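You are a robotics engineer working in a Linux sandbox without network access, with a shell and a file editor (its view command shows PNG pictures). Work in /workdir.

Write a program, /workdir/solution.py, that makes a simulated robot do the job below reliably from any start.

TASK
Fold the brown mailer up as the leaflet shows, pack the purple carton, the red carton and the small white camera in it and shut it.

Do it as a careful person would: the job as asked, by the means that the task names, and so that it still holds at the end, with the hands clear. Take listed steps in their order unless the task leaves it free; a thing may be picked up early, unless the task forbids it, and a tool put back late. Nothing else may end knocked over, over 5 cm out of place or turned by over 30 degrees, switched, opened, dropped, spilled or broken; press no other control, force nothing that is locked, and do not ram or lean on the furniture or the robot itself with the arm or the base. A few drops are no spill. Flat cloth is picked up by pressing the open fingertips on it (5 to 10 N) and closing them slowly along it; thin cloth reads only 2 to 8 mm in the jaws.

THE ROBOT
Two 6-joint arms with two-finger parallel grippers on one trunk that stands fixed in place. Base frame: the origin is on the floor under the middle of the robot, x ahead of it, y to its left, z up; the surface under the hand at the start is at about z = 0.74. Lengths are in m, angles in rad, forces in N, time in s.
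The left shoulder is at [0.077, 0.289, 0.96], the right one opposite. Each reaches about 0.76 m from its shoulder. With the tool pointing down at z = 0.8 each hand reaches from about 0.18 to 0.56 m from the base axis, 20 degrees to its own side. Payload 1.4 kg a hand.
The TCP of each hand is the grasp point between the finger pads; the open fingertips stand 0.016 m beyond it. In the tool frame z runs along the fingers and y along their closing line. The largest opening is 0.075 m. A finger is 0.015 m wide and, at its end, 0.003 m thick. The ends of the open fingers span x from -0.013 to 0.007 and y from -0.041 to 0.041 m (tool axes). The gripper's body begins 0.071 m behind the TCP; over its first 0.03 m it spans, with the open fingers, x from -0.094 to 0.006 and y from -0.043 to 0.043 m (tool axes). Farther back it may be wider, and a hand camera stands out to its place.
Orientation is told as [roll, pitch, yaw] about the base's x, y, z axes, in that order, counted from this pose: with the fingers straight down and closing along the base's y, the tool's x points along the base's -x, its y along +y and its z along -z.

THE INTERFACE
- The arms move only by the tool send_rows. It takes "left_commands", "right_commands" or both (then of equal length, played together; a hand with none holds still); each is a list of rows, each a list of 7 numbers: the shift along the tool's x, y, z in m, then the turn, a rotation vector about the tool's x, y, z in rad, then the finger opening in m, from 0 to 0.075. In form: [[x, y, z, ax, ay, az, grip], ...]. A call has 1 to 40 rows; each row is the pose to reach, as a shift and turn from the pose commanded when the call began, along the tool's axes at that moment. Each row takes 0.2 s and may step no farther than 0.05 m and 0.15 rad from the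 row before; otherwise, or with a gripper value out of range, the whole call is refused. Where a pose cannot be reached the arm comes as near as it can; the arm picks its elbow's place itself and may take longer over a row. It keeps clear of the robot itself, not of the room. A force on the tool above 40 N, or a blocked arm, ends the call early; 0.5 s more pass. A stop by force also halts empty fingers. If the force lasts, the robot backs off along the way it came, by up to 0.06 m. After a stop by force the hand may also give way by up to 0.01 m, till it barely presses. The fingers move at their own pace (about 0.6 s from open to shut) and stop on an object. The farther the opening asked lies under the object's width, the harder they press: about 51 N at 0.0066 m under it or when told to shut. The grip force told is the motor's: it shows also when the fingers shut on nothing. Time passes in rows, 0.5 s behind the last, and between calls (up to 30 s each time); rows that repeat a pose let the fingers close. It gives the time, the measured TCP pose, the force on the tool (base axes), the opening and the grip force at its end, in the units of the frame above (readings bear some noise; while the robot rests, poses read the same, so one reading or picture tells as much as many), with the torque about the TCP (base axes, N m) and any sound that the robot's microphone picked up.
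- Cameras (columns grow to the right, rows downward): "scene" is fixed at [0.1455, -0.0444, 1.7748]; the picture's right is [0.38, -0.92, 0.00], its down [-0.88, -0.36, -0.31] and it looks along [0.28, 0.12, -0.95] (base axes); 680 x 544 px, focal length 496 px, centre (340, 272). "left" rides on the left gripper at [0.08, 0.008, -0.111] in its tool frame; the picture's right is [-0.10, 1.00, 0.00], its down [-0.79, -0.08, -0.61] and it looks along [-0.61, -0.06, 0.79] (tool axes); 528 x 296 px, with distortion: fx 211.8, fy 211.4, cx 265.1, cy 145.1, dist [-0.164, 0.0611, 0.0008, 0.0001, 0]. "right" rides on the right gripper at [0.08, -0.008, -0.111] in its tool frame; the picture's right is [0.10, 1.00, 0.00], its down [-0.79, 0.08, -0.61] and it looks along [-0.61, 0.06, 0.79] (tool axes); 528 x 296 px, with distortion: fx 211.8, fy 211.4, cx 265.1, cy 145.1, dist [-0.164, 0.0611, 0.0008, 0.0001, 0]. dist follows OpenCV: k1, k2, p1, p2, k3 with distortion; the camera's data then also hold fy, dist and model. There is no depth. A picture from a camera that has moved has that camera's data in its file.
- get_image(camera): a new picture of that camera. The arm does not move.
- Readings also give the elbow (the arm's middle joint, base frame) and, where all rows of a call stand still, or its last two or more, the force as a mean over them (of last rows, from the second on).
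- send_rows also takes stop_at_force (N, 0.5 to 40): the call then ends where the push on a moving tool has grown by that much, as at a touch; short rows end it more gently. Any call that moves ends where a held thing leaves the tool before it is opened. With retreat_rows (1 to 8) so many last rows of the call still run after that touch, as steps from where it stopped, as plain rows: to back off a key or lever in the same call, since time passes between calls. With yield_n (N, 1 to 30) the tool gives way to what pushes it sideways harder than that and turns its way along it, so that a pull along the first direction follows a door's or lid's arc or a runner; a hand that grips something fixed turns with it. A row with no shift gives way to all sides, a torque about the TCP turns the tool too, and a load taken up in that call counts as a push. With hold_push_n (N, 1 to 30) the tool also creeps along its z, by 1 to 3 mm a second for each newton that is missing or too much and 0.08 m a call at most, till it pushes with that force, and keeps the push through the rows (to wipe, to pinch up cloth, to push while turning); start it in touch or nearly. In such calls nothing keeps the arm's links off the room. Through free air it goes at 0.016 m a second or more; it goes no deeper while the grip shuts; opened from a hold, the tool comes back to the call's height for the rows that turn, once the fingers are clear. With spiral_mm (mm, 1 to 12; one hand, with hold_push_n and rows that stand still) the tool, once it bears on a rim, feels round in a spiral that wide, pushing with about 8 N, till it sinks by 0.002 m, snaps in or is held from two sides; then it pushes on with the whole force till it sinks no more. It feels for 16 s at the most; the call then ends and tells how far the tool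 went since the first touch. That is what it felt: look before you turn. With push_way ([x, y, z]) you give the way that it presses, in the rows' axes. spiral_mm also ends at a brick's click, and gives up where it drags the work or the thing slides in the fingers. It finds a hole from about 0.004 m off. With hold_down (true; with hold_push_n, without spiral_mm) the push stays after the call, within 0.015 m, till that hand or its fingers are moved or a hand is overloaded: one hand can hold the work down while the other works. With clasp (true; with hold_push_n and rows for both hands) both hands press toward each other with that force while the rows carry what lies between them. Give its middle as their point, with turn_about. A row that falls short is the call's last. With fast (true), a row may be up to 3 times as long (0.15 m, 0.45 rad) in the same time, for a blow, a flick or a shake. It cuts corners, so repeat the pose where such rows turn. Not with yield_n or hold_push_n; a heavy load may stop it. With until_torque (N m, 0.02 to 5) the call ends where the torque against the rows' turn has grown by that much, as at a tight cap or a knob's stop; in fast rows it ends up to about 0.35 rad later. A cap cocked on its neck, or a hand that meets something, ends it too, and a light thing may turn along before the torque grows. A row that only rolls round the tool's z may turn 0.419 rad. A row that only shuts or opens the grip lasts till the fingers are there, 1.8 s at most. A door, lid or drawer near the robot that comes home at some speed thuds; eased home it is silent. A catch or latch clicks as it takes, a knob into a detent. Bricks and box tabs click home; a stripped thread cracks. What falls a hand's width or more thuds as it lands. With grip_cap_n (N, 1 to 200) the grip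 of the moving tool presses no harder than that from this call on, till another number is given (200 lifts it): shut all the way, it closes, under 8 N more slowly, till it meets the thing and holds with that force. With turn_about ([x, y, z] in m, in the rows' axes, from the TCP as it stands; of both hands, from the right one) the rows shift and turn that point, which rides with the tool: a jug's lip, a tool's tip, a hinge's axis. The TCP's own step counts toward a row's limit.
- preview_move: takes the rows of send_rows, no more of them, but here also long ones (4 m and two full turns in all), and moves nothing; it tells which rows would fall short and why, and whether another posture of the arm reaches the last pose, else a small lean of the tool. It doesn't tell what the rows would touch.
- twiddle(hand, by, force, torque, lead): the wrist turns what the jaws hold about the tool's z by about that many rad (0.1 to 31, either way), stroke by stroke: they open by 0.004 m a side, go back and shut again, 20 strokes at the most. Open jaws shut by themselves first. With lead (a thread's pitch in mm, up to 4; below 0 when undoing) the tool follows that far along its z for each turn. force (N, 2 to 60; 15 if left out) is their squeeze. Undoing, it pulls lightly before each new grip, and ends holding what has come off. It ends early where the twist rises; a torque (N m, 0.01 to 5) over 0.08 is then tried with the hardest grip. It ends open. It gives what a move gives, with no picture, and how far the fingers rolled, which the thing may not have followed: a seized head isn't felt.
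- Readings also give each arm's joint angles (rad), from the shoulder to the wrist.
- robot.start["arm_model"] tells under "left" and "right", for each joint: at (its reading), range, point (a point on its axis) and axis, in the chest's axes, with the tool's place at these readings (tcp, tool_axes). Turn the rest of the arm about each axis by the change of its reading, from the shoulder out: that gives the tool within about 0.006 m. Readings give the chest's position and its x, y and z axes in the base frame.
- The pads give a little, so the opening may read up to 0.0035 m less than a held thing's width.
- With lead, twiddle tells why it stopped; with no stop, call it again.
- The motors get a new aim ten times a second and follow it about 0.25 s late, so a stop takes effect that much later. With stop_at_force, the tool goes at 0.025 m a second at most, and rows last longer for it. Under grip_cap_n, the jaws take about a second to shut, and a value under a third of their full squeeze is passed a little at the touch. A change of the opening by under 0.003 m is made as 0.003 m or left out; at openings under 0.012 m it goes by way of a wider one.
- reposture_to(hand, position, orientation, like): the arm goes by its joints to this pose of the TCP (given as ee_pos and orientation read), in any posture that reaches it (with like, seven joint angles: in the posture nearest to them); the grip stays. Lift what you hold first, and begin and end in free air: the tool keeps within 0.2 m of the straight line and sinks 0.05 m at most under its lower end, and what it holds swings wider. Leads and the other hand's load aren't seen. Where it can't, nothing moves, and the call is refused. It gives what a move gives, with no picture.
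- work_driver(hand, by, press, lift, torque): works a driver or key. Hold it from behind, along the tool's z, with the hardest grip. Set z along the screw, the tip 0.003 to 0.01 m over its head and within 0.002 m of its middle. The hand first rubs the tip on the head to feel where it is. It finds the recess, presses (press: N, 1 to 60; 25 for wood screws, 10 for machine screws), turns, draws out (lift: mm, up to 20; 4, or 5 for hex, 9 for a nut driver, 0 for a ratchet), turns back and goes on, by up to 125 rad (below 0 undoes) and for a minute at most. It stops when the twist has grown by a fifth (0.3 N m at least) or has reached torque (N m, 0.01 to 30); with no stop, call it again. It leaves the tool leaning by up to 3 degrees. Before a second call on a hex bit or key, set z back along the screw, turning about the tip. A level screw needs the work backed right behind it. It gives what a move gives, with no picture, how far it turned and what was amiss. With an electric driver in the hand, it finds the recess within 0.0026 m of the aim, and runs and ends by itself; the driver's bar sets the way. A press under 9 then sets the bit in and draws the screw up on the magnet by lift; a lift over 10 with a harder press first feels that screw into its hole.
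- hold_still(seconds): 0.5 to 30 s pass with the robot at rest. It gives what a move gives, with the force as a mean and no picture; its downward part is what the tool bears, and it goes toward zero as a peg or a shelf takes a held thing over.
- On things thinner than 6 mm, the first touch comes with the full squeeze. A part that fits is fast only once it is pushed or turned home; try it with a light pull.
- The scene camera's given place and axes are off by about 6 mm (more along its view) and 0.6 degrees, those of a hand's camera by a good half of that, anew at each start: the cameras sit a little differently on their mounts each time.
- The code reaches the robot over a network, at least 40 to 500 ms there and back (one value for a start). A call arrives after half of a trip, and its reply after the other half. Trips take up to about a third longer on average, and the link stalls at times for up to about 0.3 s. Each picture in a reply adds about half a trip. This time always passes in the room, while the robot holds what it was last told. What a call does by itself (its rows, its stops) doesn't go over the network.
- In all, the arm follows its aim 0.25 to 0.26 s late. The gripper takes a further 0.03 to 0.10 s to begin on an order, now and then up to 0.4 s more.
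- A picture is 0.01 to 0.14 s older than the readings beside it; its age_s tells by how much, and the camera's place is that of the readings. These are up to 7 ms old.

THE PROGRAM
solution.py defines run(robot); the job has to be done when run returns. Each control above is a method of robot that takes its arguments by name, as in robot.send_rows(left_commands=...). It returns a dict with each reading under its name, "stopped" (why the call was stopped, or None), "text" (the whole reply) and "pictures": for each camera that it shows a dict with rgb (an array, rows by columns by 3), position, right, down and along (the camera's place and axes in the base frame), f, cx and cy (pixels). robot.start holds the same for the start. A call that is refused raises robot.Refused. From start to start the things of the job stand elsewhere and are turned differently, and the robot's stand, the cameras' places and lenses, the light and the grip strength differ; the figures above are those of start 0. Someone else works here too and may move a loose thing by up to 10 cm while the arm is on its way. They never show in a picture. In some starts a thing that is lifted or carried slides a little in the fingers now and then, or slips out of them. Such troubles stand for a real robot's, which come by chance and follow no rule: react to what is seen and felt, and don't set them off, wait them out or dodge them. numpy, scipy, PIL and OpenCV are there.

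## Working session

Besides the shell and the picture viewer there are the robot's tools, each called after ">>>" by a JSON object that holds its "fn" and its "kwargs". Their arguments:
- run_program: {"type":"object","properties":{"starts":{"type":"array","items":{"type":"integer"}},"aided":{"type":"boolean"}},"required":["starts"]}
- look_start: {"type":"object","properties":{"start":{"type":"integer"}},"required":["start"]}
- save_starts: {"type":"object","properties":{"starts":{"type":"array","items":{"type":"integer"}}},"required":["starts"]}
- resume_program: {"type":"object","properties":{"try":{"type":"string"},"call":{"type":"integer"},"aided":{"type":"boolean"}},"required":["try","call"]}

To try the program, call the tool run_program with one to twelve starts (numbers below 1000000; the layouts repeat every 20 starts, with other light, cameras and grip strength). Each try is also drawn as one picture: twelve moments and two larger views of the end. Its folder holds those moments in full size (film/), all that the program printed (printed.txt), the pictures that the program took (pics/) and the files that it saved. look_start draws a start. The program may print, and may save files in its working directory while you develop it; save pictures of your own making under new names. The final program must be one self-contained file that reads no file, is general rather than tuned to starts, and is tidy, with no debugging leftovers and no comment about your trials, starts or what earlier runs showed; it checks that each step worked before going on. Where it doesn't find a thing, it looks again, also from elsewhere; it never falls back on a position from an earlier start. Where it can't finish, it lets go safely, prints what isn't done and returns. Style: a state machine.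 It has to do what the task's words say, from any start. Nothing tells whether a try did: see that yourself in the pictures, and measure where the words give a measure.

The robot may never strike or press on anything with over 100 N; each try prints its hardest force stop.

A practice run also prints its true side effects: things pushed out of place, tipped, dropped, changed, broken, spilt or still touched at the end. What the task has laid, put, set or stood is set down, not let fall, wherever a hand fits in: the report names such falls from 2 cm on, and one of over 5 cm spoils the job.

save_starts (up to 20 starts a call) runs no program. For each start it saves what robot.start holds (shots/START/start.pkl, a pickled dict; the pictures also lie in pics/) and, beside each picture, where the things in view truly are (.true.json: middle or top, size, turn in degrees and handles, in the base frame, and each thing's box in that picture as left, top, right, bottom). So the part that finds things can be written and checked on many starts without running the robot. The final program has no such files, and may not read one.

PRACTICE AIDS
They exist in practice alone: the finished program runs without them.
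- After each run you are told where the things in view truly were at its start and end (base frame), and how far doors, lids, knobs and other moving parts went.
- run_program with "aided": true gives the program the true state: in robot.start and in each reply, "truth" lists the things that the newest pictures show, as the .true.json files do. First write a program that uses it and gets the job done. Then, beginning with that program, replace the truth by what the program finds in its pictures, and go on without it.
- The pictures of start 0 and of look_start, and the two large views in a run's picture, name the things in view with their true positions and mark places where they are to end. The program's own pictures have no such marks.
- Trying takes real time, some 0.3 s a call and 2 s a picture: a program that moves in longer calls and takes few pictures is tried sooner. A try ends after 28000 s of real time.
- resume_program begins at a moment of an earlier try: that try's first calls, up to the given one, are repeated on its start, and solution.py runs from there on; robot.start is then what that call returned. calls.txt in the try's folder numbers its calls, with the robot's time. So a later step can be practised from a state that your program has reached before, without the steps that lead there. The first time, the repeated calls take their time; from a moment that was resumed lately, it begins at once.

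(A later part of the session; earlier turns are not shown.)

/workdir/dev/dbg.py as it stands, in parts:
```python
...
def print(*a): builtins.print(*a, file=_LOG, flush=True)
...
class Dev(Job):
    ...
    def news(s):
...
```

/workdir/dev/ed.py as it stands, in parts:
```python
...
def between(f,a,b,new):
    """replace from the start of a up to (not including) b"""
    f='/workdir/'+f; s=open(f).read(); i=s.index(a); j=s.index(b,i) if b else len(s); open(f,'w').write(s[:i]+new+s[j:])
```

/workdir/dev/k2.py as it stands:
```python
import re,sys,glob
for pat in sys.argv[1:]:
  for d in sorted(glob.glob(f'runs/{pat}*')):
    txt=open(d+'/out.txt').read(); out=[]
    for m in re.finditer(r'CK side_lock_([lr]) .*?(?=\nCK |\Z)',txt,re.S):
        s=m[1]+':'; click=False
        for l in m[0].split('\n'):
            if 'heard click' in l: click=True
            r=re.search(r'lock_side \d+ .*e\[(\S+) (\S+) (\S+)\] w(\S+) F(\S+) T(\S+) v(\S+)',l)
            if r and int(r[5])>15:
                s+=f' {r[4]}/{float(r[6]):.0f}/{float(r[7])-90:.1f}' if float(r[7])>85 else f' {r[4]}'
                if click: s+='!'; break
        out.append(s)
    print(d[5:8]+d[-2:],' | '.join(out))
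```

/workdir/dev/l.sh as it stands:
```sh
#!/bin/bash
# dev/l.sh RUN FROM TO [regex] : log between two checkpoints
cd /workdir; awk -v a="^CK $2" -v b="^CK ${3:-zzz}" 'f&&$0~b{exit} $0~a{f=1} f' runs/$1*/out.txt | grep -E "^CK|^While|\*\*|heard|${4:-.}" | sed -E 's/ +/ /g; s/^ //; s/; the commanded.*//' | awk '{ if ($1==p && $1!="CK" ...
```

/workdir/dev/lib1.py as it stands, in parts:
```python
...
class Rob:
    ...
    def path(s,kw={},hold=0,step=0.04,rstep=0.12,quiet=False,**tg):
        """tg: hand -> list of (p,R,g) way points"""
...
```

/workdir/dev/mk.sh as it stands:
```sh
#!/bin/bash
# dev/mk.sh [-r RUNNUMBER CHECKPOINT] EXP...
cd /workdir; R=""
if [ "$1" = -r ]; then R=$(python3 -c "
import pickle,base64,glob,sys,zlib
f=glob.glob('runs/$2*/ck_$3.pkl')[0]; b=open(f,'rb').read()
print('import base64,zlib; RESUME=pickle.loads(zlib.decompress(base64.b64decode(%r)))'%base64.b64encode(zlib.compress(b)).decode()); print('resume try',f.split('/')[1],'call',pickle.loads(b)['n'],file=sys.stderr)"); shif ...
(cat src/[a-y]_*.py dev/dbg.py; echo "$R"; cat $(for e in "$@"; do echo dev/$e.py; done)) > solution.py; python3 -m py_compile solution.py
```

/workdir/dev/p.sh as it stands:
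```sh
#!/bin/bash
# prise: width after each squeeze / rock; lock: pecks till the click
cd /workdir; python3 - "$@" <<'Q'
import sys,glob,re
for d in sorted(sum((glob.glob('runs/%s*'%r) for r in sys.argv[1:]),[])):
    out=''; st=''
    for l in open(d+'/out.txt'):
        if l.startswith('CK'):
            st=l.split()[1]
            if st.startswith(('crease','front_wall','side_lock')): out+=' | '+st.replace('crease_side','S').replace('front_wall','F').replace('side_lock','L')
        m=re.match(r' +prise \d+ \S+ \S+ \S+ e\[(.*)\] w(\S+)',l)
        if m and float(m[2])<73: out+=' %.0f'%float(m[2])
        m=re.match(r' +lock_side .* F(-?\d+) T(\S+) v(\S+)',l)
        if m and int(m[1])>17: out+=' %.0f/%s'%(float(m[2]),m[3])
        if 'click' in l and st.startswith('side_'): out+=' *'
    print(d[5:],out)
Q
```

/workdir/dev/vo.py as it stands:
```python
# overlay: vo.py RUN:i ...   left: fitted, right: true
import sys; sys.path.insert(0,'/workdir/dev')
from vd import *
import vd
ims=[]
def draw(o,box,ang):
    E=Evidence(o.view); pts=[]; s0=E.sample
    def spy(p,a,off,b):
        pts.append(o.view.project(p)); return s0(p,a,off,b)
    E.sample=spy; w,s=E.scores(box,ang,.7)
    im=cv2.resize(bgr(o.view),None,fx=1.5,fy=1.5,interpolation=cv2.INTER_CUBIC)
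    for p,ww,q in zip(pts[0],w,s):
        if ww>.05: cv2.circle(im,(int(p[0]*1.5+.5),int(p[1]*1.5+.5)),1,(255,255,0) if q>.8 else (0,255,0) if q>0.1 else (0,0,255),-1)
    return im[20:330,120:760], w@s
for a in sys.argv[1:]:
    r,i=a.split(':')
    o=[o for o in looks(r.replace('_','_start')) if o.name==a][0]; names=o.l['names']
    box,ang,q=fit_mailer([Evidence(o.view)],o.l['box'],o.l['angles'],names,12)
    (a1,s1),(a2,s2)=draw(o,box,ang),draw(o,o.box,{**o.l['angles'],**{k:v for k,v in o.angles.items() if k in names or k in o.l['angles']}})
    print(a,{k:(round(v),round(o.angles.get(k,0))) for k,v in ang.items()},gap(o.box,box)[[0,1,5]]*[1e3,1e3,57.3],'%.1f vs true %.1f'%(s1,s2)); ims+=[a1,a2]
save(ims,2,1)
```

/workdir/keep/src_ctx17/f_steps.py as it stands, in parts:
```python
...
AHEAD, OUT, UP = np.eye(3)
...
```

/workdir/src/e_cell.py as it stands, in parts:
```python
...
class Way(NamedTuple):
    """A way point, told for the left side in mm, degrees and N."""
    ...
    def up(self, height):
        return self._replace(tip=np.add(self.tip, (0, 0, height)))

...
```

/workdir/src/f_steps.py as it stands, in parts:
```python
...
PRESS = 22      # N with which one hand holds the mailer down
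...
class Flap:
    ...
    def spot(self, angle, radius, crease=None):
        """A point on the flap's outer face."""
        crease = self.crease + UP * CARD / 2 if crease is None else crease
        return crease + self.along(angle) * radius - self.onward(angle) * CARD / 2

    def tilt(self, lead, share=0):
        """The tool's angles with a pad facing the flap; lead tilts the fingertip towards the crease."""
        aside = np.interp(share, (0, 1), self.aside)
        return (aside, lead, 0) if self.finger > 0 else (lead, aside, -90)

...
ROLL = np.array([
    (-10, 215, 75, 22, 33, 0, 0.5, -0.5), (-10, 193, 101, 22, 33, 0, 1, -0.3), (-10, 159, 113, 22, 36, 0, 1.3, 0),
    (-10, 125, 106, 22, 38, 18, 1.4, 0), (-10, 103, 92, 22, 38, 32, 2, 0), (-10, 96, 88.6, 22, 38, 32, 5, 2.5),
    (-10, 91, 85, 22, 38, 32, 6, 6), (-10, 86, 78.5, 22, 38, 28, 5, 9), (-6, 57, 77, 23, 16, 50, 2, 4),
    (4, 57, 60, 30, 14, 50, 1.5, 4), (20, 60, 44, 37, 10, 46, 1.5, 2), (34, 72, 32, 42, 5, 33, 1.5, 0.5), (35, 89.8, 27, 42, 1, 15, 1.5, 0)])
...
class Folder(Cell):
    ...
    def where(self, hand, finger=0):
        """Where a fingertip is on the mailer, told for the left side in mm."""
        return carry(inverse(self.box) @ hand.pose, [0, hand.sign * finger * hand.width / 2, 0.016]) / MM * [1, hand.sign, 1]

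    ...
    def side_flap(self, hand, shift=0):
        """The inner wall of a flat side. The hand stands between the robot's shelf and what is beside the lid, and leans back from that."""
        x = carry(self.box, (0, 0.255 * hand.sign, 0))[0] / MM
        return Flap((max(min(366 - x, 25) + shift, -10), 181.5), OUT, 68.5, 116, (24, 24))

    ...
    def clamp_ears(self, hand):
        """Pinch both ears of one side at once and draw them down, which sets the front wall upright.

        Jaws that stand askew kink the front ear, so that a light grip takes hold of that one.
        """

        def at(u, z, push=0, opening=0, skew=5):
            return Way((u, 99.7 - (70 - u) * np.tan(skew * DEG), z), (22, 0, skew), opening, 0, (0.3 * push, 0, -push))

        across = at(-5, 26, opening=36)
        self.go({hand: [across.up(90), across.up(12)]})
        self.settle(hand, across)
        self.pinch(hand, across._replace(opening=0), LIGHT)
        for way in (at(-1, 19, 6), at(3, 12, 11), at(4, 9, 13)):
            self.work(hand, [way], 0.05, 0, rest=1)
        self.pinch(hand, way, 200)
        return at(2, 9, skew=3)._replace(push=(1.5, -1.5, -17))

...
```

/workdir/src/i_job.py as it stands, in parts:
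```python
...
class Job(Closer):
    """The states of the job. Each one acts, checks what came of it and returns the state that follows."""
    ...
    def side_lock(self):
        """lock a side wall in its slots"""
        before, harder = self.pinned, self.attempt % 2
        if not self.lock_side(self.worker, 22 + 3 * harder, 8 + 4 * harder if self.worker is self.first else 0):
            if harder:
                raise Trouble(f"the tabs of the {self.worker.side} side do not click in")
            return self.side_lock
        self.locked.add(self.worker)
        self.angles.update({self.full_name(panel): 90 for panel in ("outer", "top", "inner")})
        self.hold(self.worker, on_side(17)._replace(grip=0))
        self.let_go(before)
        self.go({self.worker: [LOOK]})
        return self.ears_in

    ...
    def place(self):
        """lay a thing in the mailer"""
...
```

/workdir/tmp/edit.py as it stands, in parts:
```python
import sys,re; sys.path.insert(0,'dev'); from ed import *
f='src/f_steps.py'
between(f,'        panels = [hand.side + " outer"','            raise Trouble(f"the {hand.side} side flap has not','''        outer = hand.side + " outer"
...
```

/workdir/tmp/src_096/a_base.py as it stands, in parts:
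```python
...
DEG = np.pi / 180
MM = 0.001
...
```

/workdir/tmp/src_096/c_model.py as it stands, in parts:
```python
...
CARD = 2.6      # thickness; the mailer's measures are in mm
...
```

```bash
cd /workdir && dev/l.sh 096_start32 hold_flat 'crease_side_r-2' '.' 3000; echo; dev/l.sh 096_start32 'crease_side_r-3' front_wall '.' 2600
```

```text
CK hold_flat_l 47 t=50|belief [4 -9 -2] bench [409 19 -14]|pin 48 l[0 15 14] e[-1 1 0] w0.0 F1|49 l[0 15 4] e[-3 1 1] w0.0 F1|50 l[0 15 4] e[-3 4 -3] w0.0 F27|see m1 [-1 -0 0] # 
crease_side_r 52 t=59|crease_side 53 r[-10 245 90] e[0 0 1] w75.0 F-1|prise 54 r[37 257 12] e[-1 -1 1] w75.0 F1|55 r[37 257 2] e[-6 1 -1] w74.8 F16|56 r[37 182 4] e[-5 1 -3] w74.8 F21|57 r[37 182 4] e[-7 2 -4] w75.0 F16|58 r[37 182 4] e[-5 8 -2] w61.6 F23|59 r[37 182 4] e[-1 4 0] w51.6 F22|60 r[37 178 7] e[-1 1 -1] w74.8 F1|61 r[37 178 4] e[-4 2 -4] w74.8 F22|62 r[37 178 4] e[-6 4 -3] w74.2 F17|63 r[37 178 4] e[-4 18 -3] w49.6 F24|64 r[37 178 4] e[-8 1 -4] w75.0 F18|65 r[37 178 4] e[-10 3 -3] w74.4 F19|66 r[37 178 4] e[-8 17 -3] w49.8 F26|67 r[37 178 4] e[-8 -0 -4] w75.0 F17|68 r[37 178 4] e[-11 2 -3] w75.0 F17|69 r[37 178 4] e[-7 14 -2] w49.4 F25|70 r[37 178 4] e[-8 -0 -4] w74.8 F18|71 r[37 178 4] e[-9 1 -4] w74.2 F18|72 r[37 178 4] e[-6 10 -2] w49.8 F24|73 r[37 178 4] e[-8 -0 -4] w75.0 F18|74 r[37 178 49] e[-2 1 -1] w75.0 F-1|see m1 [0 -0 0] # 
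crease_side_r-1 76 t=115|crease_side 77 r[-10 245 90] e[1 0 2] w75.0 F1|prise 78 r[37 257 12] e[-2 -1 2] w75.0 F2|79 r[37 257 2] e[-6 0 -1] w74.8 F16|80 r[37 182 4] e[-5 1 -2] w74.8 F22|81 r[37 182 4] e[-8 4 -4] w75.0 F17|82 r[37 182 4] e[-6 7 -3] w62.8 F25 rinner=2|83 r[37 182 4] e[-2 2 0] w48.0 F22 rinner=0|84 r[37 178 7] e[0 0 -0] w74.8 F-1|85 r[37 178 4] e[-9 3 -5] w74.8 F25|86 r[37 178 4] e[-11 4 -3] w74.4 F19|87 r[37 178 4] e[-8 17 -2] w51.2 F22|88 r[37 178 4] e[-8 0 -4] w75.0 F19|89 r[37 178 4] e[-11 1 -4] w74.4 F18|90 r[37 178 4] e[-8 14 -2] w49.6 F23|91 r[37 178 4] e[-8 0 -4] w74.8 F18|92 r[37 178 4] e[-9 1 -4] w74.2 F19|93 r[37 178 4] e[-7 12 -3] w49.8 F25|94 r[37 178 4] e[-8 0 -4] w75.0 F18|95 r[37 178 4] e[-8 1 -3] w74.8 F18|96 r[37 178 4] e[-7 11 -2] w51.0 F25|97 r[37 178 4] e[-9 -1 -4] w75.0 F18|98 r[37 178 49] e[-1 0 -1] w75.0 F-2|see m1 [0 -0 0] # 

CK crease_side_r-3 124 t=228|crease_side 125 r[-10 245 90] e[-0 1 2] w75.0 F-1|prise 126 r[37 257 12] e[-0 1 -0] w75.0 F2|127 r[37 257 2] e[-4 1 -1] w74.8 F18|128 r[37 182 4] e[-5 -0 -3] w74.8 F21|129 r[37 182 4] e[-7 2 -5] w75.0 F17|130 r[37 182 4] e[-5 3 -2] w65.6 F24|131 r[37 182 4] e[-1 0 0] w50.8 F24|132 r[37 181 7] e[-0 -1 -0] w74.6 F-0|133 r[37 181 4] e[-8 1 -4] w74.6 F24|134 r[37 181 4] e[-8 2 -4] w74.6 F17|135 r[37 181 4] e[-5 5 -2] w65.2 F26 rinner=2|136 r[37 181 4] e[-3 1 -0] w50.4 F24 rinner=0|137 r[37 179 7] e[-1 1 -0] w75.0 F0|138 r[37 179 4] e[-9 2 -6] w74.8 F24|139 r[37 179 4] e[-8 3 -4] w75.0 F18|140 r[37 179 4] e[-7 7 -3] w64.8 F23|141 r[37 179 4] e[-3 4 -0] w49.6 F24|142 r[37 177 7] e[1 7 -0] w74.4 F0|143 r[37 177 4] e[-6 10 -7] w74.2 F24|144 r[37 177 4] e[-6 10 -4] w74.4 F21|145 r[37 177 4] e[-4 9 -2] w64.2 F23|146 r[37 177 4] e[-1 5 -0] w52.0 F23|147 r[37 174 7] e[-0 -1 -0] w74.8 F-1 rinner=2|148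 r[37 174 4] e[-10 1 -6] w74.8 F25|149 r[37 174 4] e[-7 2 -3] w74.4 F18 rinner=0|150 r[37 174 4] e[-2 18 -2] w50.2 F24|151 r[37 174 4] e[-7 -1 -4] w75.0 F19|152 r[37 174 49] e[-1 -1 -0] w75.0 F1 rinner=2|see m1 [1 -0 0] # 
crease_side_r-4 154 t=306|crease_side 155 r[-10 245 90] e[-1 -0 -0] w75.0 F0|prise 156 r[37 257 12] e[-1 0 -0] w75.0 F0|157 r[37 257 2] e[-5 1 -0] w74.8 F15|158 r[37 182 4] e[-6 1 -3] w74.8 F20|159 r[37 182 4] e[-7 3 -4] w75.0 F16|160 r[37 182 4] e[-5 1 -2] w66.8 F25 rinner=4|161 r[37 182 4] e[-1 -3 1] w66.4 F25 rinner=23|162 r[37 182 7] e[-1 1 -1] w74.4 F-1 rinner=7|163 r[37 182 4] e[-8 2 -4] w74.4 F24|164 r[37 182 4] e[-8 3 -4] w74.6 F17|165 r[37 182 4] e[-8 -2 -2] w70.2 F22|166 r[37 182 4] e[-2 -6 0] w68.6 F27 rinner=37|167 r[37 182 49] e[-1 -2 -1] w75.0 F-0 rinner=15|see m1 [1 -0 0] # 
```

```bash
cd /workdir && dev/l.sh 097_start31 back_wall move_out 'raise_back|drive|clamp|see|heard' 3300; echo; python3 dev/k2.py 097; for r in runs/09[0246]*; do dev/p.sh ${r#runs/} | sed 's/| L_.*| S_/| S_/; s/| L_.*//' | cut -c1-210; echo; done | grep .
```

```text
CK back_wall_r 186 t=293|raise_back_wall 188 r[114 100 59] e[2 1 1] w35.6 F0|drive 191 r[96 100 60] e[2 -1 -8] w2.4 F-6 rBE=90 back=14|192 r[62 100 69] e[-1 -0 -6] w2.8 F-2 back=42|193 r[33 108 56] e[-3 -2 0] w3.2 F4 rBE=80 back=68|194 r[22 111 45] e[-13 0 -4] w2.8 F4 rBE=75 back=89|raise_back_wall 195 r[18 111 41] e[-13 1 -3] w2.8 F9 back=92 rW=-3|196 r[18 111 40] e[-9 3 -3] w2.8 F15|see back:92/92 m4 [1 1 0] # 
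clamp_l 204 t=325|clamp_ears 205 l[-5 93 38] e[-4 0 -3] w51.2 F1 rW=-1|213 l[-1 93 19] e[-1 -2 -3] w4.0 F5 front=88|214 l[3 94 12] e[-2 -1 -2] w3.6 F11 front=92|215 l[4 94 9] e[-2 -1 -1] w4.0 F16|clamp 217 l[2 96 9] e[-1 -5 -3] w3.6 F14|see 224 r[-55 150 135] e[-3 1 0] w75.2 F1 lFE=96|front:93/92 back:44/42 m2 [-1 0 0] #|While trying to set the front wall upright and hold both walls by their ears: the front and back walls do not stay upright.
recover_r 224 t=356|see 229 r[-55 150 135] e[0 1 -3] w75.2 F2 lFE=92 front=80|back:44/42 m3 [-1 -1 -0] #
hold_floor_r 233 t=370|see m4 [1 -1 -0] # 
back_wall_r-1 238 t=378|raise_back_wall 240 r[73 100 82] e[0 -3 -1] w35.6 F1|drive 245 r[46 102 64] e[-0 -2 1] w2.4 F1 rBE=87 back=62|246 r[27 111 50] e[-4 -3 4] w2.8 F7 rBE=75 back=83|247 r[22 111 45] e[-6 -2 4] w2.4 F6 back=89|raise_back_wall 248 r[18 111 41] e[-5 -2 5] w2.4 F14 back=92 rW=-3|249 r[18 111 41] e[-6 -3 5] w2.4 F14|250 r[18 111 41] e[-7 -3 4] w2.4 F15|251 r[18 111 40] e[-3 0 5] w2.4 F21|see 255 l[-55 150 135] e[0 1 0] w75.2 F-1 lid=-3|back:92/92 m3 [0 0 -0] #
clamp_l-1 259 t=410|clamp_ears 260 l[-5 93 38] e[1 -1 -0] w36.0 F2 rW=-1|268 l[-1 93 19] e[2 0 -0] w3.2 F5 front=89|269 l[3 94 12] e[1 2 2] w3.2 F13 front=92 whicam+[3 0 0 0 0]|270 l[4 94 9] e[0 2 3] w3.2 F16|clamp 272 l[2 96 9] e[0 -2 3] w2.4 F18|see 275 r[-55 150 135] e[-1 1 1] w75.2 F-0 lid=-9|front:92/92 back:89/92 m15 [2 1 0] #
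ears_in_r 279 t=440|see rFE:92/93 rBE:97/98 m1 [2 1 0] # 
side_up_r 284 t=450|drive 288 r[-10 243 24] e[-3 0 2] w49.6 F-0 router=3 rT=4 rinner=15|289 r[-10 220 67] e[-2 2 1] w40.0 F-3 router=14 rT=10 rinner=24|290 r[-10 177 111] e[-2 -1 2] w29.2 F-1 router=39 rinner=26|291 r[-10 127 130] e[-2 -1 1] w23.2 F-1 router=65 rinner=24|see flap [29] q0.32
side_over_r 294 t=465|drive 297 r[-10 91 85] e[-1 1 0] w32.0 F8 rT=29 rFE=96 rinner=28|298 r[-10 86 78] e[-1 6 4] w29.2 F16 rT=34 rW=-6|299 r[-6 57 77] e[-3 26 4] w49.2 F16 rT=50 rinner=30 rW=-4|300 r[4 57 60] e[-3 6 4] w50.0 F5 rT=66 rinner=50 rW=-1 box+[3 2 -1 1 -1]|301 r[20 60 44] e[-16 -3 -10] w44.4 F2 rFE=93 rinner=77|302 r[34 72 32] e[-14 -3 -7] w32.8 F2 rT=64 lFE=90 rinner=93 rBE=95 lBE=90|303 r[35 90 27] e[-9 -2 -6] w15.2 F-0 rFE=90 rinner=110 rBE=90
side_lock_r 303 t=480|** STOP 318 stopped in row 2 (right hand): the held thing left the tool
side_lock_r-1 332 t=542|heard click, click
ears_in_l 342 t=563|see lFE:91/91 lBE:88/91 m9 [1 1 0] # 
side_up_l 347 t=574|drive 351 l[-10 243 24] e[-2 -0 2] w50.0 F-2 louter=4 lT=3 linner=18|352 l[-10 220 67] e[-1 2 -0] w40.0 F-1 louter=13 lT=9 linner=27|353 l[-10 177 111] e[-2 -1 2] w29.6 F-1 louter=38|354 l[-10 127 130] e[-2 -0 -1] w23.2 F1 louter=64|see flap [24] q0.30
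side_over_l 357 t=589|drive 360 l[-10 91 85] e[-5 -3 -3] w32.0 F6 lT=46 box+[1 -3 0 -2 0]|361 l[-10 86 78] e[-6 -3 -7] w28.0 F7 lT=86 linner=26|362 l[-6 57 77] e[-9 0 -7] w50.4 F1 lT=79 linner
09731 r: 10.8/69/6.2 10.8/69/6.7 10.4/69/5.3 11.2/69/7.0 10.4/69/5.5 10.8/69/6.3 10.8/69/5.7 12.8/68/7.0 | l: 13.6/76/7.0 13.6/76/6.9 13.6/77/7.0 13.6/78/6.9 9.6/77/6.9 10.4/80/7.0!
090_start20  | S_l 60 50 61 49 62 48 60 60 67 65 | F_l 64 64 67 67 | S_r 61 48 60 52 63 63 68 65 
092_start21  | S_l 68 67 66 66 | F_l 62 62 72 70 | S_r 61 50 67 66 67 65 
092_start22  | S_r 64 64 68 66 | F_r 69 69 68 67 | S_l 68 67 67 66 
092_start23  | S_l 68 67 66 66 | F_l 61 48 63 63 69 67 | S_r 64 49 68 67 66 65 
092_start25  | S_r 66 65 67 66 | F_r 71 70 67 67 | S_l 68 67 67 65 
092_start27  | S_r 67 67 67 66 | F_r 68 67 70 68 | S_l 59 49 67 66 70 68 
092_start28  | S_l 67 66 68 66 | F_l 69 69 68 67 | S_r 71 70 68 68 
094_start23  | S_l 68 67 67 66 | F_l 60 49 62 62 50 50 49 | F_l-1 | S_r 64 49 65 65 68 66 
094_start24  | S_l 67 66 68 66 | F_l 66 65 70 68 | S_r 68 67 68 66 
094_start26  | S_r 67 67 67 66 | F_r 69 68 69 67 | S_l 68 67 69 69 
094_start29  | S_r 67 66 67 66 | F_r 64 64 69 67 | S_l 67 66 66 66 
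094_start30  | S_l 67 66 67 66 | F_l 69 69 69 68 | S_r 64 64 68 66 
094_start32  | S_r 49 51 51 50 51 | S_r-1 50 50 50 51 51 | S_r-2 50 50 50 50 50 | S_r-3 51 50 49 51 51 | S_r-4 55 50 49 51 53 49 51 | S_r-5 50 50 52 50 51 | S_r-6 49 50 51 51 51 | S_r-7 50 52 51 51 51
096_start30  | S_l 67 67 65 65 | F_l 69 68 68 67 | S_r 67 67 66 66 
096_start31  | S_r 67 66 65 64 | F_r 69 68 68 67 | S_l 68 66 66 66 
096_start32  | S_r 62 52 50 50 49 50 | S_r-1 63 48 51 50 50 51 | S_r-2 62 51 50 49 50 50 | S_r-3 66 51 65 50 65 50 64 52 50 | S_r-4 67 66 70 69 | F_r 68 49 67 67 68 67 | S_l 65 49 71 69 70 69 
096_start33  | S_l 67 66 64 64 | F_l 67 67 69 67 | S_r 68 50 67 66 66 66 
096_start34  | S_r 65 65 67 66 | F_r 70 69 68 67
096_start36  | S_l 64 50 67 66 69 68 | F_l 62 49 66 66 70 68 | F_l-1 | S_r 59 52 64 52 67 66 67 65 
```

```bash
cd /workdir && dev/l.sh 097_start31 clamp_l recover '.' 1300; echo; cat > tmp/t4.py <<'E'
import sys,re,glob
for r in sys.argv[1:]:
  for f in sorted(glob.glob('/workdir/runs/%s*/out.txt'%r)):
    fr=bk=None; on=False; out=[]; k=0
    for l in open(f):
        for m in re.finditer(r'\b(front|back)=(\d+)',l):
            if m[1]=='front': fr=m[2]
            else: bk=m[2]
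        if l.startswith('CK side_lock') and k<1: on=True
        elif l.startswith('CK') and on: on=False; k+=1
        m=re.search(r'lock_side.*e(\[.*?\]) w([\d.]+) F(\d\d) T([\d.]+) v([\d.]+)',l)
        if on and m and int(m[3])>14: out.append('%s/%s T%.0f u%s'%(fr,bk,float(m[4]),m[1][1:].split()[0]))
    if out: print(f.split('/')[-2],' | '.join(out)[:330])
E
python3 tmp/t4.py 092 094 096_start3[036] 097
```

```text
CK clamp_l 204 t=325|clamp_ears 205 l[-5 93 38] e[-4 0 -3] w51.2 F1 rW=-1|pinch 210 l[-5 93 26] e[-1 1 -2] w18.4 F1 whicam+[3 -1 0 0 0]|211 l[-5 93 26] e[-1 -3 -1] w4.0 F0 lFE=100|212 l[-5 93 26] e[-1 -3 -1] w4.0 F0|clamp_ears 213 l[-1 93 19] e[-1 -2 -3] w4.0 F5 front=88|214 l[3 94 12] e[-2 -1 -2] w3.6 F11 front=92|215 l[4 94 9] e[-2 -1 -1] w4.0 F16|pinch 216 l[4 94 9] e[-2 -1 -1] w3.6 F15|clamp 217 l[2 96 9] e[-1 -5 -3] w3.6 F14|leave_ear 218 r[24 108 54] e[0 -1 2] w16.0 F-2 lFE=98 rBE=79 lBE=97|219 r[10 98 105] e[0 1 1] w30.0 F-2 back=42|see 224 r[-55 150 135] e[-3 1 0] w75.2 F1 lFE=96|front:93/92 back:44/42 m2 [-1 0 0] #|While trying to set the front wall upright and hold both walls by their ears: the front and back walls do not stay upright.

092_start21 91/90 T92 u-13 | 91/90 T91 u-6
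092_start22 92/91 T64 u-14 | 92/91 T68 u-9 | 92/91 T92 u-9 | 92/91 T91 u-4
092_start23 92/92 T91 u-15 | 92/92 T92 u-8
092_start25 92/92 T82 u-9 | 92/92 T84 u-7
092_start27 92/92 T92 u-8 | 92/92 T92 u-8
092_start28 92/91 T68 u-12 | 92/91 T69 u-9 | 92/91 T69 u-11 | 92/91 T69 u-8 | 92/91 T71 u-8 | 92/91 T91 u-7 | 92/91 T91 u-8
094_start23 92/92 T92 u-16 | 92/92 T92 u-11
094_start24 92/92 T81 u-8 | 92/92 T83 u-7
094_start26 92/92 T69 u-10 | 92/92 T92 u-8 | 92/92 T92 u-6
094_start29 91/88 T92 u-8 | 91/88 T92 u-8
094_start30 92/92 T85 u-11 | 92/92 T91 u-10
096_start30 87/92 T62 u-7 | 87/92 T62 u-8 | 87/92 T66 u-8 | 87/92 T66 u-8 | 87/92 T67 u-10 | 87/92 T69 u-9 | 87/92 T69 u-9 | 87/92 T68 u-7 | 87/92 T91 u-9 | 89/92 T91 u-10
096_start33 92/92 T93 u-8 | 92/92 T92 u-10
096_start36 92/91 T69 u-10 | 92/91 T81 u-5 | 92/91 T91 u-8
097_start31 92/92 T69 u-8 | 92/92 T69 u-8 | 92/92 T69 u-10 | 92/92 T69 u-7 | 92/92 T69 u-8 | 92/92 T69 u-6 | 92/92 T69 u-8 | 92/92 T68 u-6 | 92/92 T92 u-8 | 92/92 T92 u-8
```

```bash
cd /workdir; for r in runs/09[0-7]*; do f=$r/out.txt; [ -f $f ] || continue; awk '/^CK clamp/{s=$2} s&&/pinch.*\[-5 93 26\]/{match($0,/e\[[^]]*\] w[0-9.]+/); p=substr($0,RSTART+1,RLENGTH-1)} s&&/clamp_ears.*\[4 94 9\]/{match($0,/e\[[^]]*\] w[0-9.]+/); q=substr($0,RSTART+1,RLENGTH-1)} s&&/see.* front:/{print s,p,q,$2,$3,$5,$6,$7; s=""}' $f | sed "s/^clamp_/${r:5:3}_${r##*start} /"; done
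```

```text
090_20 r [-1 1 -1] w3.2 [-4 3 6] w3.0 front:92/92 back:93/92 lBE:97/99 m10 [1
091_20 r [-0 1 -1] w3.0 [-4 3 7] w3.0 front:91/91 back:96/92 [1 2 -0]
092_21 r [-1 -2 -3] w4.0 [-4 -0 -3] w3.4 front:92/92 back:92/91 [-0 3 0]
092_22 l [-3 -1 -4] w3.5 [-6 4 -3] w2.9 front:93/92 back:92/92 [2 1 -0]
092_23 r [-1 -0 -1] w3.2 [-0 5 -5] w3.4 front:92/92 back:94/92 [0 3 0]
092_25 l [0 -1 3] w3.9 [3 1 -2] w3.9 front:92/92 back:90/92 [1 0 1]
092_27 l [-0 -3 -1] w3.2 [2 -2 -3] w3.4 front:93/92 back:92/92 [-1 0 0]
092_28 r [1 4 1] w2.7 [-5 7 7] w2.7 front:92/92 back:94/92 [-1 1 1]
094_23 r [1 -1 1] w4.4 [-2 1 -3] w4.1 front:92/92 back:94/92 [0 2 -0]
094_24 r [2 -2 1] w2.8 [3 0 -2] w3.4 front:92/92 back:92/92 [-1 -0 1]
094_26 l [0 -3 2] w2.9 [7 -0 -3] w3.4 front:80/80 back:90/92 [0 1 1]
094_26 l-1 [2 -1 4] w3.4 [4 0 -3] w3.4 front:91/92 back:91/92 [3 -1 0]
094_29 l-1 [1 -2 1] w3.2 [2 2 -2] w3.2 front:93/92 back:89/89 [0 -2 0]
094_30 r [0 -1 1] w3.5 [4 1 -2] w3.5 front:92/92 back:92/92 [1 1 -0]
096_30 r [-5 4 -3] w2.7 [-1 6 -3] w3.5 front:88/88 back:92/92 [-1 0 0]
096_31 l [-1 -1 -1] w4.0 [-2 3 -4] w3.6 front:84/84 back:92/92 [0 -2 1]
096_32 l [2 -1 1] w3.4 [-1 -0 7] w3.0 front:91/91 back:91/92 [2 1 0]
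096_33 r [-3 4 -0] w2.5 [-5 7 -3] w3.2 front:92/92 back:94/92 [1 2 1]
096_36 r [-1 6 1] w2.9 [-2 6 -3] w3.3 front:93/92 back:92/91 [1 1 0]
097_31 l [-1 -3 -1] w4.0 [-2 -1 -1] w4.0 front:93/92 back:44/42 [-1 0 0]
097_31 l-1 [1 -1 4] w3.6 [0 2 3] w3.2 front:92/92 back:89/92 [2 1 0]
```

```bash
cd /workdir && python3 - <<'E'
import sys; sys.path.insert(0,'dev'); from ed import *
f='src/f_steps.py'
sub(f,"(22, 0, skew), opening","(27, 0, skew), opening")
sub(f,"across = at(-5, 26, opening=36)","across = at(-3.5, 26, opening=36)")
sub(f,"for way in (at(-1, 19, 6), at(3, 12, 11), at(4, 9, 13)):","for way in (at(0, 19, 6), at(3.5, 12, 11), at(4.5, 9, 13)):")
sub('src/i_job.py',"22 + 3 * harder, 8 + 4 * harder","24 + 3 * harder, 10 + 4 * harder")
E
cat > dev/e40.py <<'E'
def HOOK(s, tag, state):
    hand = s.worker; s.go({hand: [((-10, 245, 90), (24, 7, 0), 75, 1)]}); flap = s.side_flap(hand, 12); span, shut = 75, 50
    go = lambda *a, **k: Job.go(s, *a, **k)
    for shift in (0, -4):
        pivot = flap.spot(0, flap.reach + 7 - span + shift) + (CARD + 1.5) * UP
        def rocked(lead, press=0, grip=None):
            push = -press * (UP + (0.23 * flap.outward if grip else 0))
            return Way(pivot, flap.tilt(lead), span if grip is None else span - 6, -flap.finger, push, grip)
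        outside = Way(flap.spot(0, flap.reach + 7) + 2 * UP, flap.tilt(7), span, flap.finger)
        go({hand: [outside.up(40), outside.up(10)]}); go({hand: [outside, outside._replace(push=-12 * UP)]}, 0.06)
        table = s.where(hand, flap.finger)[2]
        go({hand: [outside.up(4), rocked(-3).up(3), rocked(-3), rocked(-3, 18)]}, 0.06)
        t0 = (s.where(hand, -flap.finger)[2] - table) / span / DEG + 0.8; print('table %.1f touch %.1f' % (table, t0))
        for d in (-4, -3, -2, -1, 0, 1, 2.5):
            touch = t0 + d
            go({hand: [rocked(touch, PRESS)]}, 0.03); a, b = s.where(hand, -1), s.where(hand, 1)
            go({hand: [rocked(touch, PRESS)._replace(grip=shut), rocked(touch - 1, PRESS, shut)._replace(opening=span)]}, grip_cap_n=13)
            A, B = s.where(hand, -1), s.where(hand, 1)
            print('d', d, 'before %.0f z%.1f/%.1f' % (a[1], a[2], b[2]), 'after %.0f/%.0f z%.1f/%.1f w%.0f' % (A[1], B[1], A[2], B[2], hand.width / MM), s.news())
            go({hand: [rocked(touch, 0)._replace(opening=75), rocked(-6).up(5), rocked(-3), rocked(-3, PRESS)]})
    raise StopIteration
E
dev/mk.sh -r 096_start32 crease_side_r go e40
```

```text
resume try 096_start32 call 52
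```

>>> {"fn": "resume_program", "kwargs": {"try": "096_start32", "call": 52, "aided": false}}

```text
start 32: the program ran to its end; ended at 203 s after 50 calls; force stops 0; side effects: mailer is still touched; mailer right roll is still touched; picture: runs/098_start32/film.png
truly, at the start (base frame, m): brown mailer middle [0.276, 0.034, 0.741], turned -101.0 degrees; purple carton middle [0.47, -0.195, 0.748], turned -90.0 degrees; brown mailer inside top [0.28, 0.034, 0.743], turned -101.0 degrees; red carton middle [0.577, -0.168, 0.748], turned -112.0 degrees; small white camera middle [0.454, 0.241, 0.754], turned -90.0 degrees; brown mailer left back ear middle [0.394, 0.141, 0.741], turned to 0.0 degrees (shut 90.0, open 0.0); brown mailer left outer wall middle [0.303, 0.171, 0.741], turned to 0.0 degrees (shut 90.0, open 0.0); brown mailer left wall top middle [0.31, 0.209, 0.741], turned to 0.0 degrees (shut 90.0, open 0.0); brown mailer left inner wall middle [0.317, 0.246, 0.741], turned to 0.0 degrees (shut 90.0, open 0.0); folded red t-shirt middle [0.303, -0.358, 0.771], turned -89.0 degrees; travel bottle middle [0.445, -0.386, 0.782], turned -90.0 degrees; brown mailer left lid wing middle [0.488, 0.113, 0.741], turned to 0.0 degrees (shut 90.0, open 0.0); brown mailer back wall middle [0.371, 0.016, 0.741], turned to -0.0 degrees (shut 90.0, open 0.0); folded yellow t-shirt middle [0.301, -0.355, 0.75], turned -91.0 degrees; travel bottle middle [0.503, -0.386, 0.782], turned -65.0 degrees; travel bottle middle [0.445, -0.328, 0.782], turned -65.0 degrees
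truly, at the end (base frame, m): brown mailer middle [0.397, 0.024, 0.741], turned -103.0 degrees; purple carton middle [0.47, -0.195, 0.748], turned -90.0 degrees; brown mailer inside top [0.401, 0.023, 0.743], turned -103.0 degrees; red carton middle [0.617, -0.19, 0.748], turned -123.0 degrees; small white camera middle [0.535, 0.226, 0.754], turned -101.0 degrees; brown mailer right inner wall middle [0.348, -0.187, 0.742], turned to 0.3 degrees (shut 90.0, open 0.0); brown mailer right wall top middle [0.357, -0.149, 0.741], turned to 0.1 degrees (shut 90.0, open 0.0); brown mailer right outer wall middle [0.365, -0.112, 0.741], turned to -0.0 degrees (shut 90.0, open 0.0); brown mailer front wall middle [0.303, 0.046, 0.742], turned to 0.0 degrees (shut 90.0, open 0.0); travel bottle middle [0.445, -0.27, 0.782], turned -115.0 degrees; brown mailer back wall middle [0.492, 0.002, 0.741], turned to 0.0 degrees (shut 90.0, open 0.0); brown mailer left outer wall middle [0.429, 0.159, 0.742], turned to 0.0 degrees (shut 90.0, open 0.0); brown mailer right back ear middle [0.461, -0.122, 0.742], turned to 0.0 degrees (shut 90.0, open 0.0); brown mailer left front ear middle [0.333, 0.17, 0.742], turned to 0.0 degrees (shut 90.0, open 0.0); brown mailer left back ear middle [0.52, 0.126, 0.742], turned to 0.0 degrees (shut 90.0, open 0.0); travel bottle middle [0.503, -0.27, 0.782], turned -90.0 degrees
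truly, parts that move: brown mailer left back ear turns from 90 (shut) to 0 (open) degrees: 0 at the start, 0 to 0 on the way, 0 at the end; brown mailer left outer wall turns from 90 (shut) to 0 (open) degrees: 0 at the start, 0 to 0 on the way, 0 at the end; brown mailer left wall top turns from 90 (shut) to 0 (open) degrees: 0 at the start, 0 to 0.2 on the way, 0.2 at the end; brown mailer left inner wall turns from 90 (shut) to 0 (open) degrees: 0 at the start, 0 to 0.1 on the way, 0.1 at the end; brown mailer left lid wing turns from 90 (shut) to 0 (open) degrees: 0 at the start, 0 to 0 on the way, 0 at the end; brown mailer back wall turns from 90 (shut) to 0 (open) degrees: -0 at the start, -0 to -0 on the way, 0 at the end; brown mailer right back ear turns from 90 (shut) to 0 (open) degrees: 0 at the start, 0 to 0 on the way, 0 at the end; brown mailer right outer wall turns from 90 (shut) to 0 (open) degrees: 0 at the start, 0 to 0 on the way, -0 at the end
```

```bash
cd /workdir && grep -E "^(d|table)" runs/098*/out.txt
```

```text
table 1.5 touch 0.9
d -4 before 184 z0.2/4.6 after 180/233 z2.2/3.6 w53 
d -3 before 184 z0.1/3.3 after 187/236 z2.4/3.9 w49 
d -2 before 189 z0.5/4.0 after 191/239 z2.2/3.1 w49 
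d -1 before 192 z0.4/3.1 after 195/245 z2.5/3.9 w50 
d 0 before 191 z0.4/2.0 after 192/251 z1.5/1.8 w59 
d 1 before 191 z-0.0/0.2 after 192/251 z2.2/1.6 w59 
d 2.5 before 188 z0.7/-0.7 after 195/250 z1.8/0.4 w55 
table 0.8 touch 1.3
d -4 before 182 z-0.0/4.0 after 181/232 z1.9/3.6 w52 
d -3 before 180 z0.4/3.2 after 185/235 z1.9/3.0 w50 
d -2 before 188 z-0.2/3.7 after 188/238 z2.2/3.0 w49 
d -1 before 189 z-0.2/2.1 after 188/239 z1.8/2.5 w51 
d 0 before 188 z0.0/1.1 after 187/251 z1.8/2.3 w63 
d 1 before 183 z0.3/-0.8 after 185/251 z1.7/0.9 w66 
d 2.5 before 183 z0.2/-1.2 after 192/251 z0.9/-0.4 w59 
```

```bash
cd /workdir && python3 - <<'E'
import sys; sys.path.insert(0,'dev'); from ed import *
f='src/f_steps.py'
between(f,"                if (self.where(hand, -flap.finger) - pivot) @ flap.outward > 9:","                self.go({hand: [rocked(-6)._replace",'''                if (self.where(hand, flap.finger) - flap.spot(0, flap.reach)) @ flap.outward < -2.5:     # it has passed over the edge
                    touch += 1.2
                else:                                                                                   # the standing finger has slid
                    touch, squeeze = touch - 0.5, max(squeeze - 2, 9)
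''')
E
dev/mk.sh go
```

```text
(no output)
```

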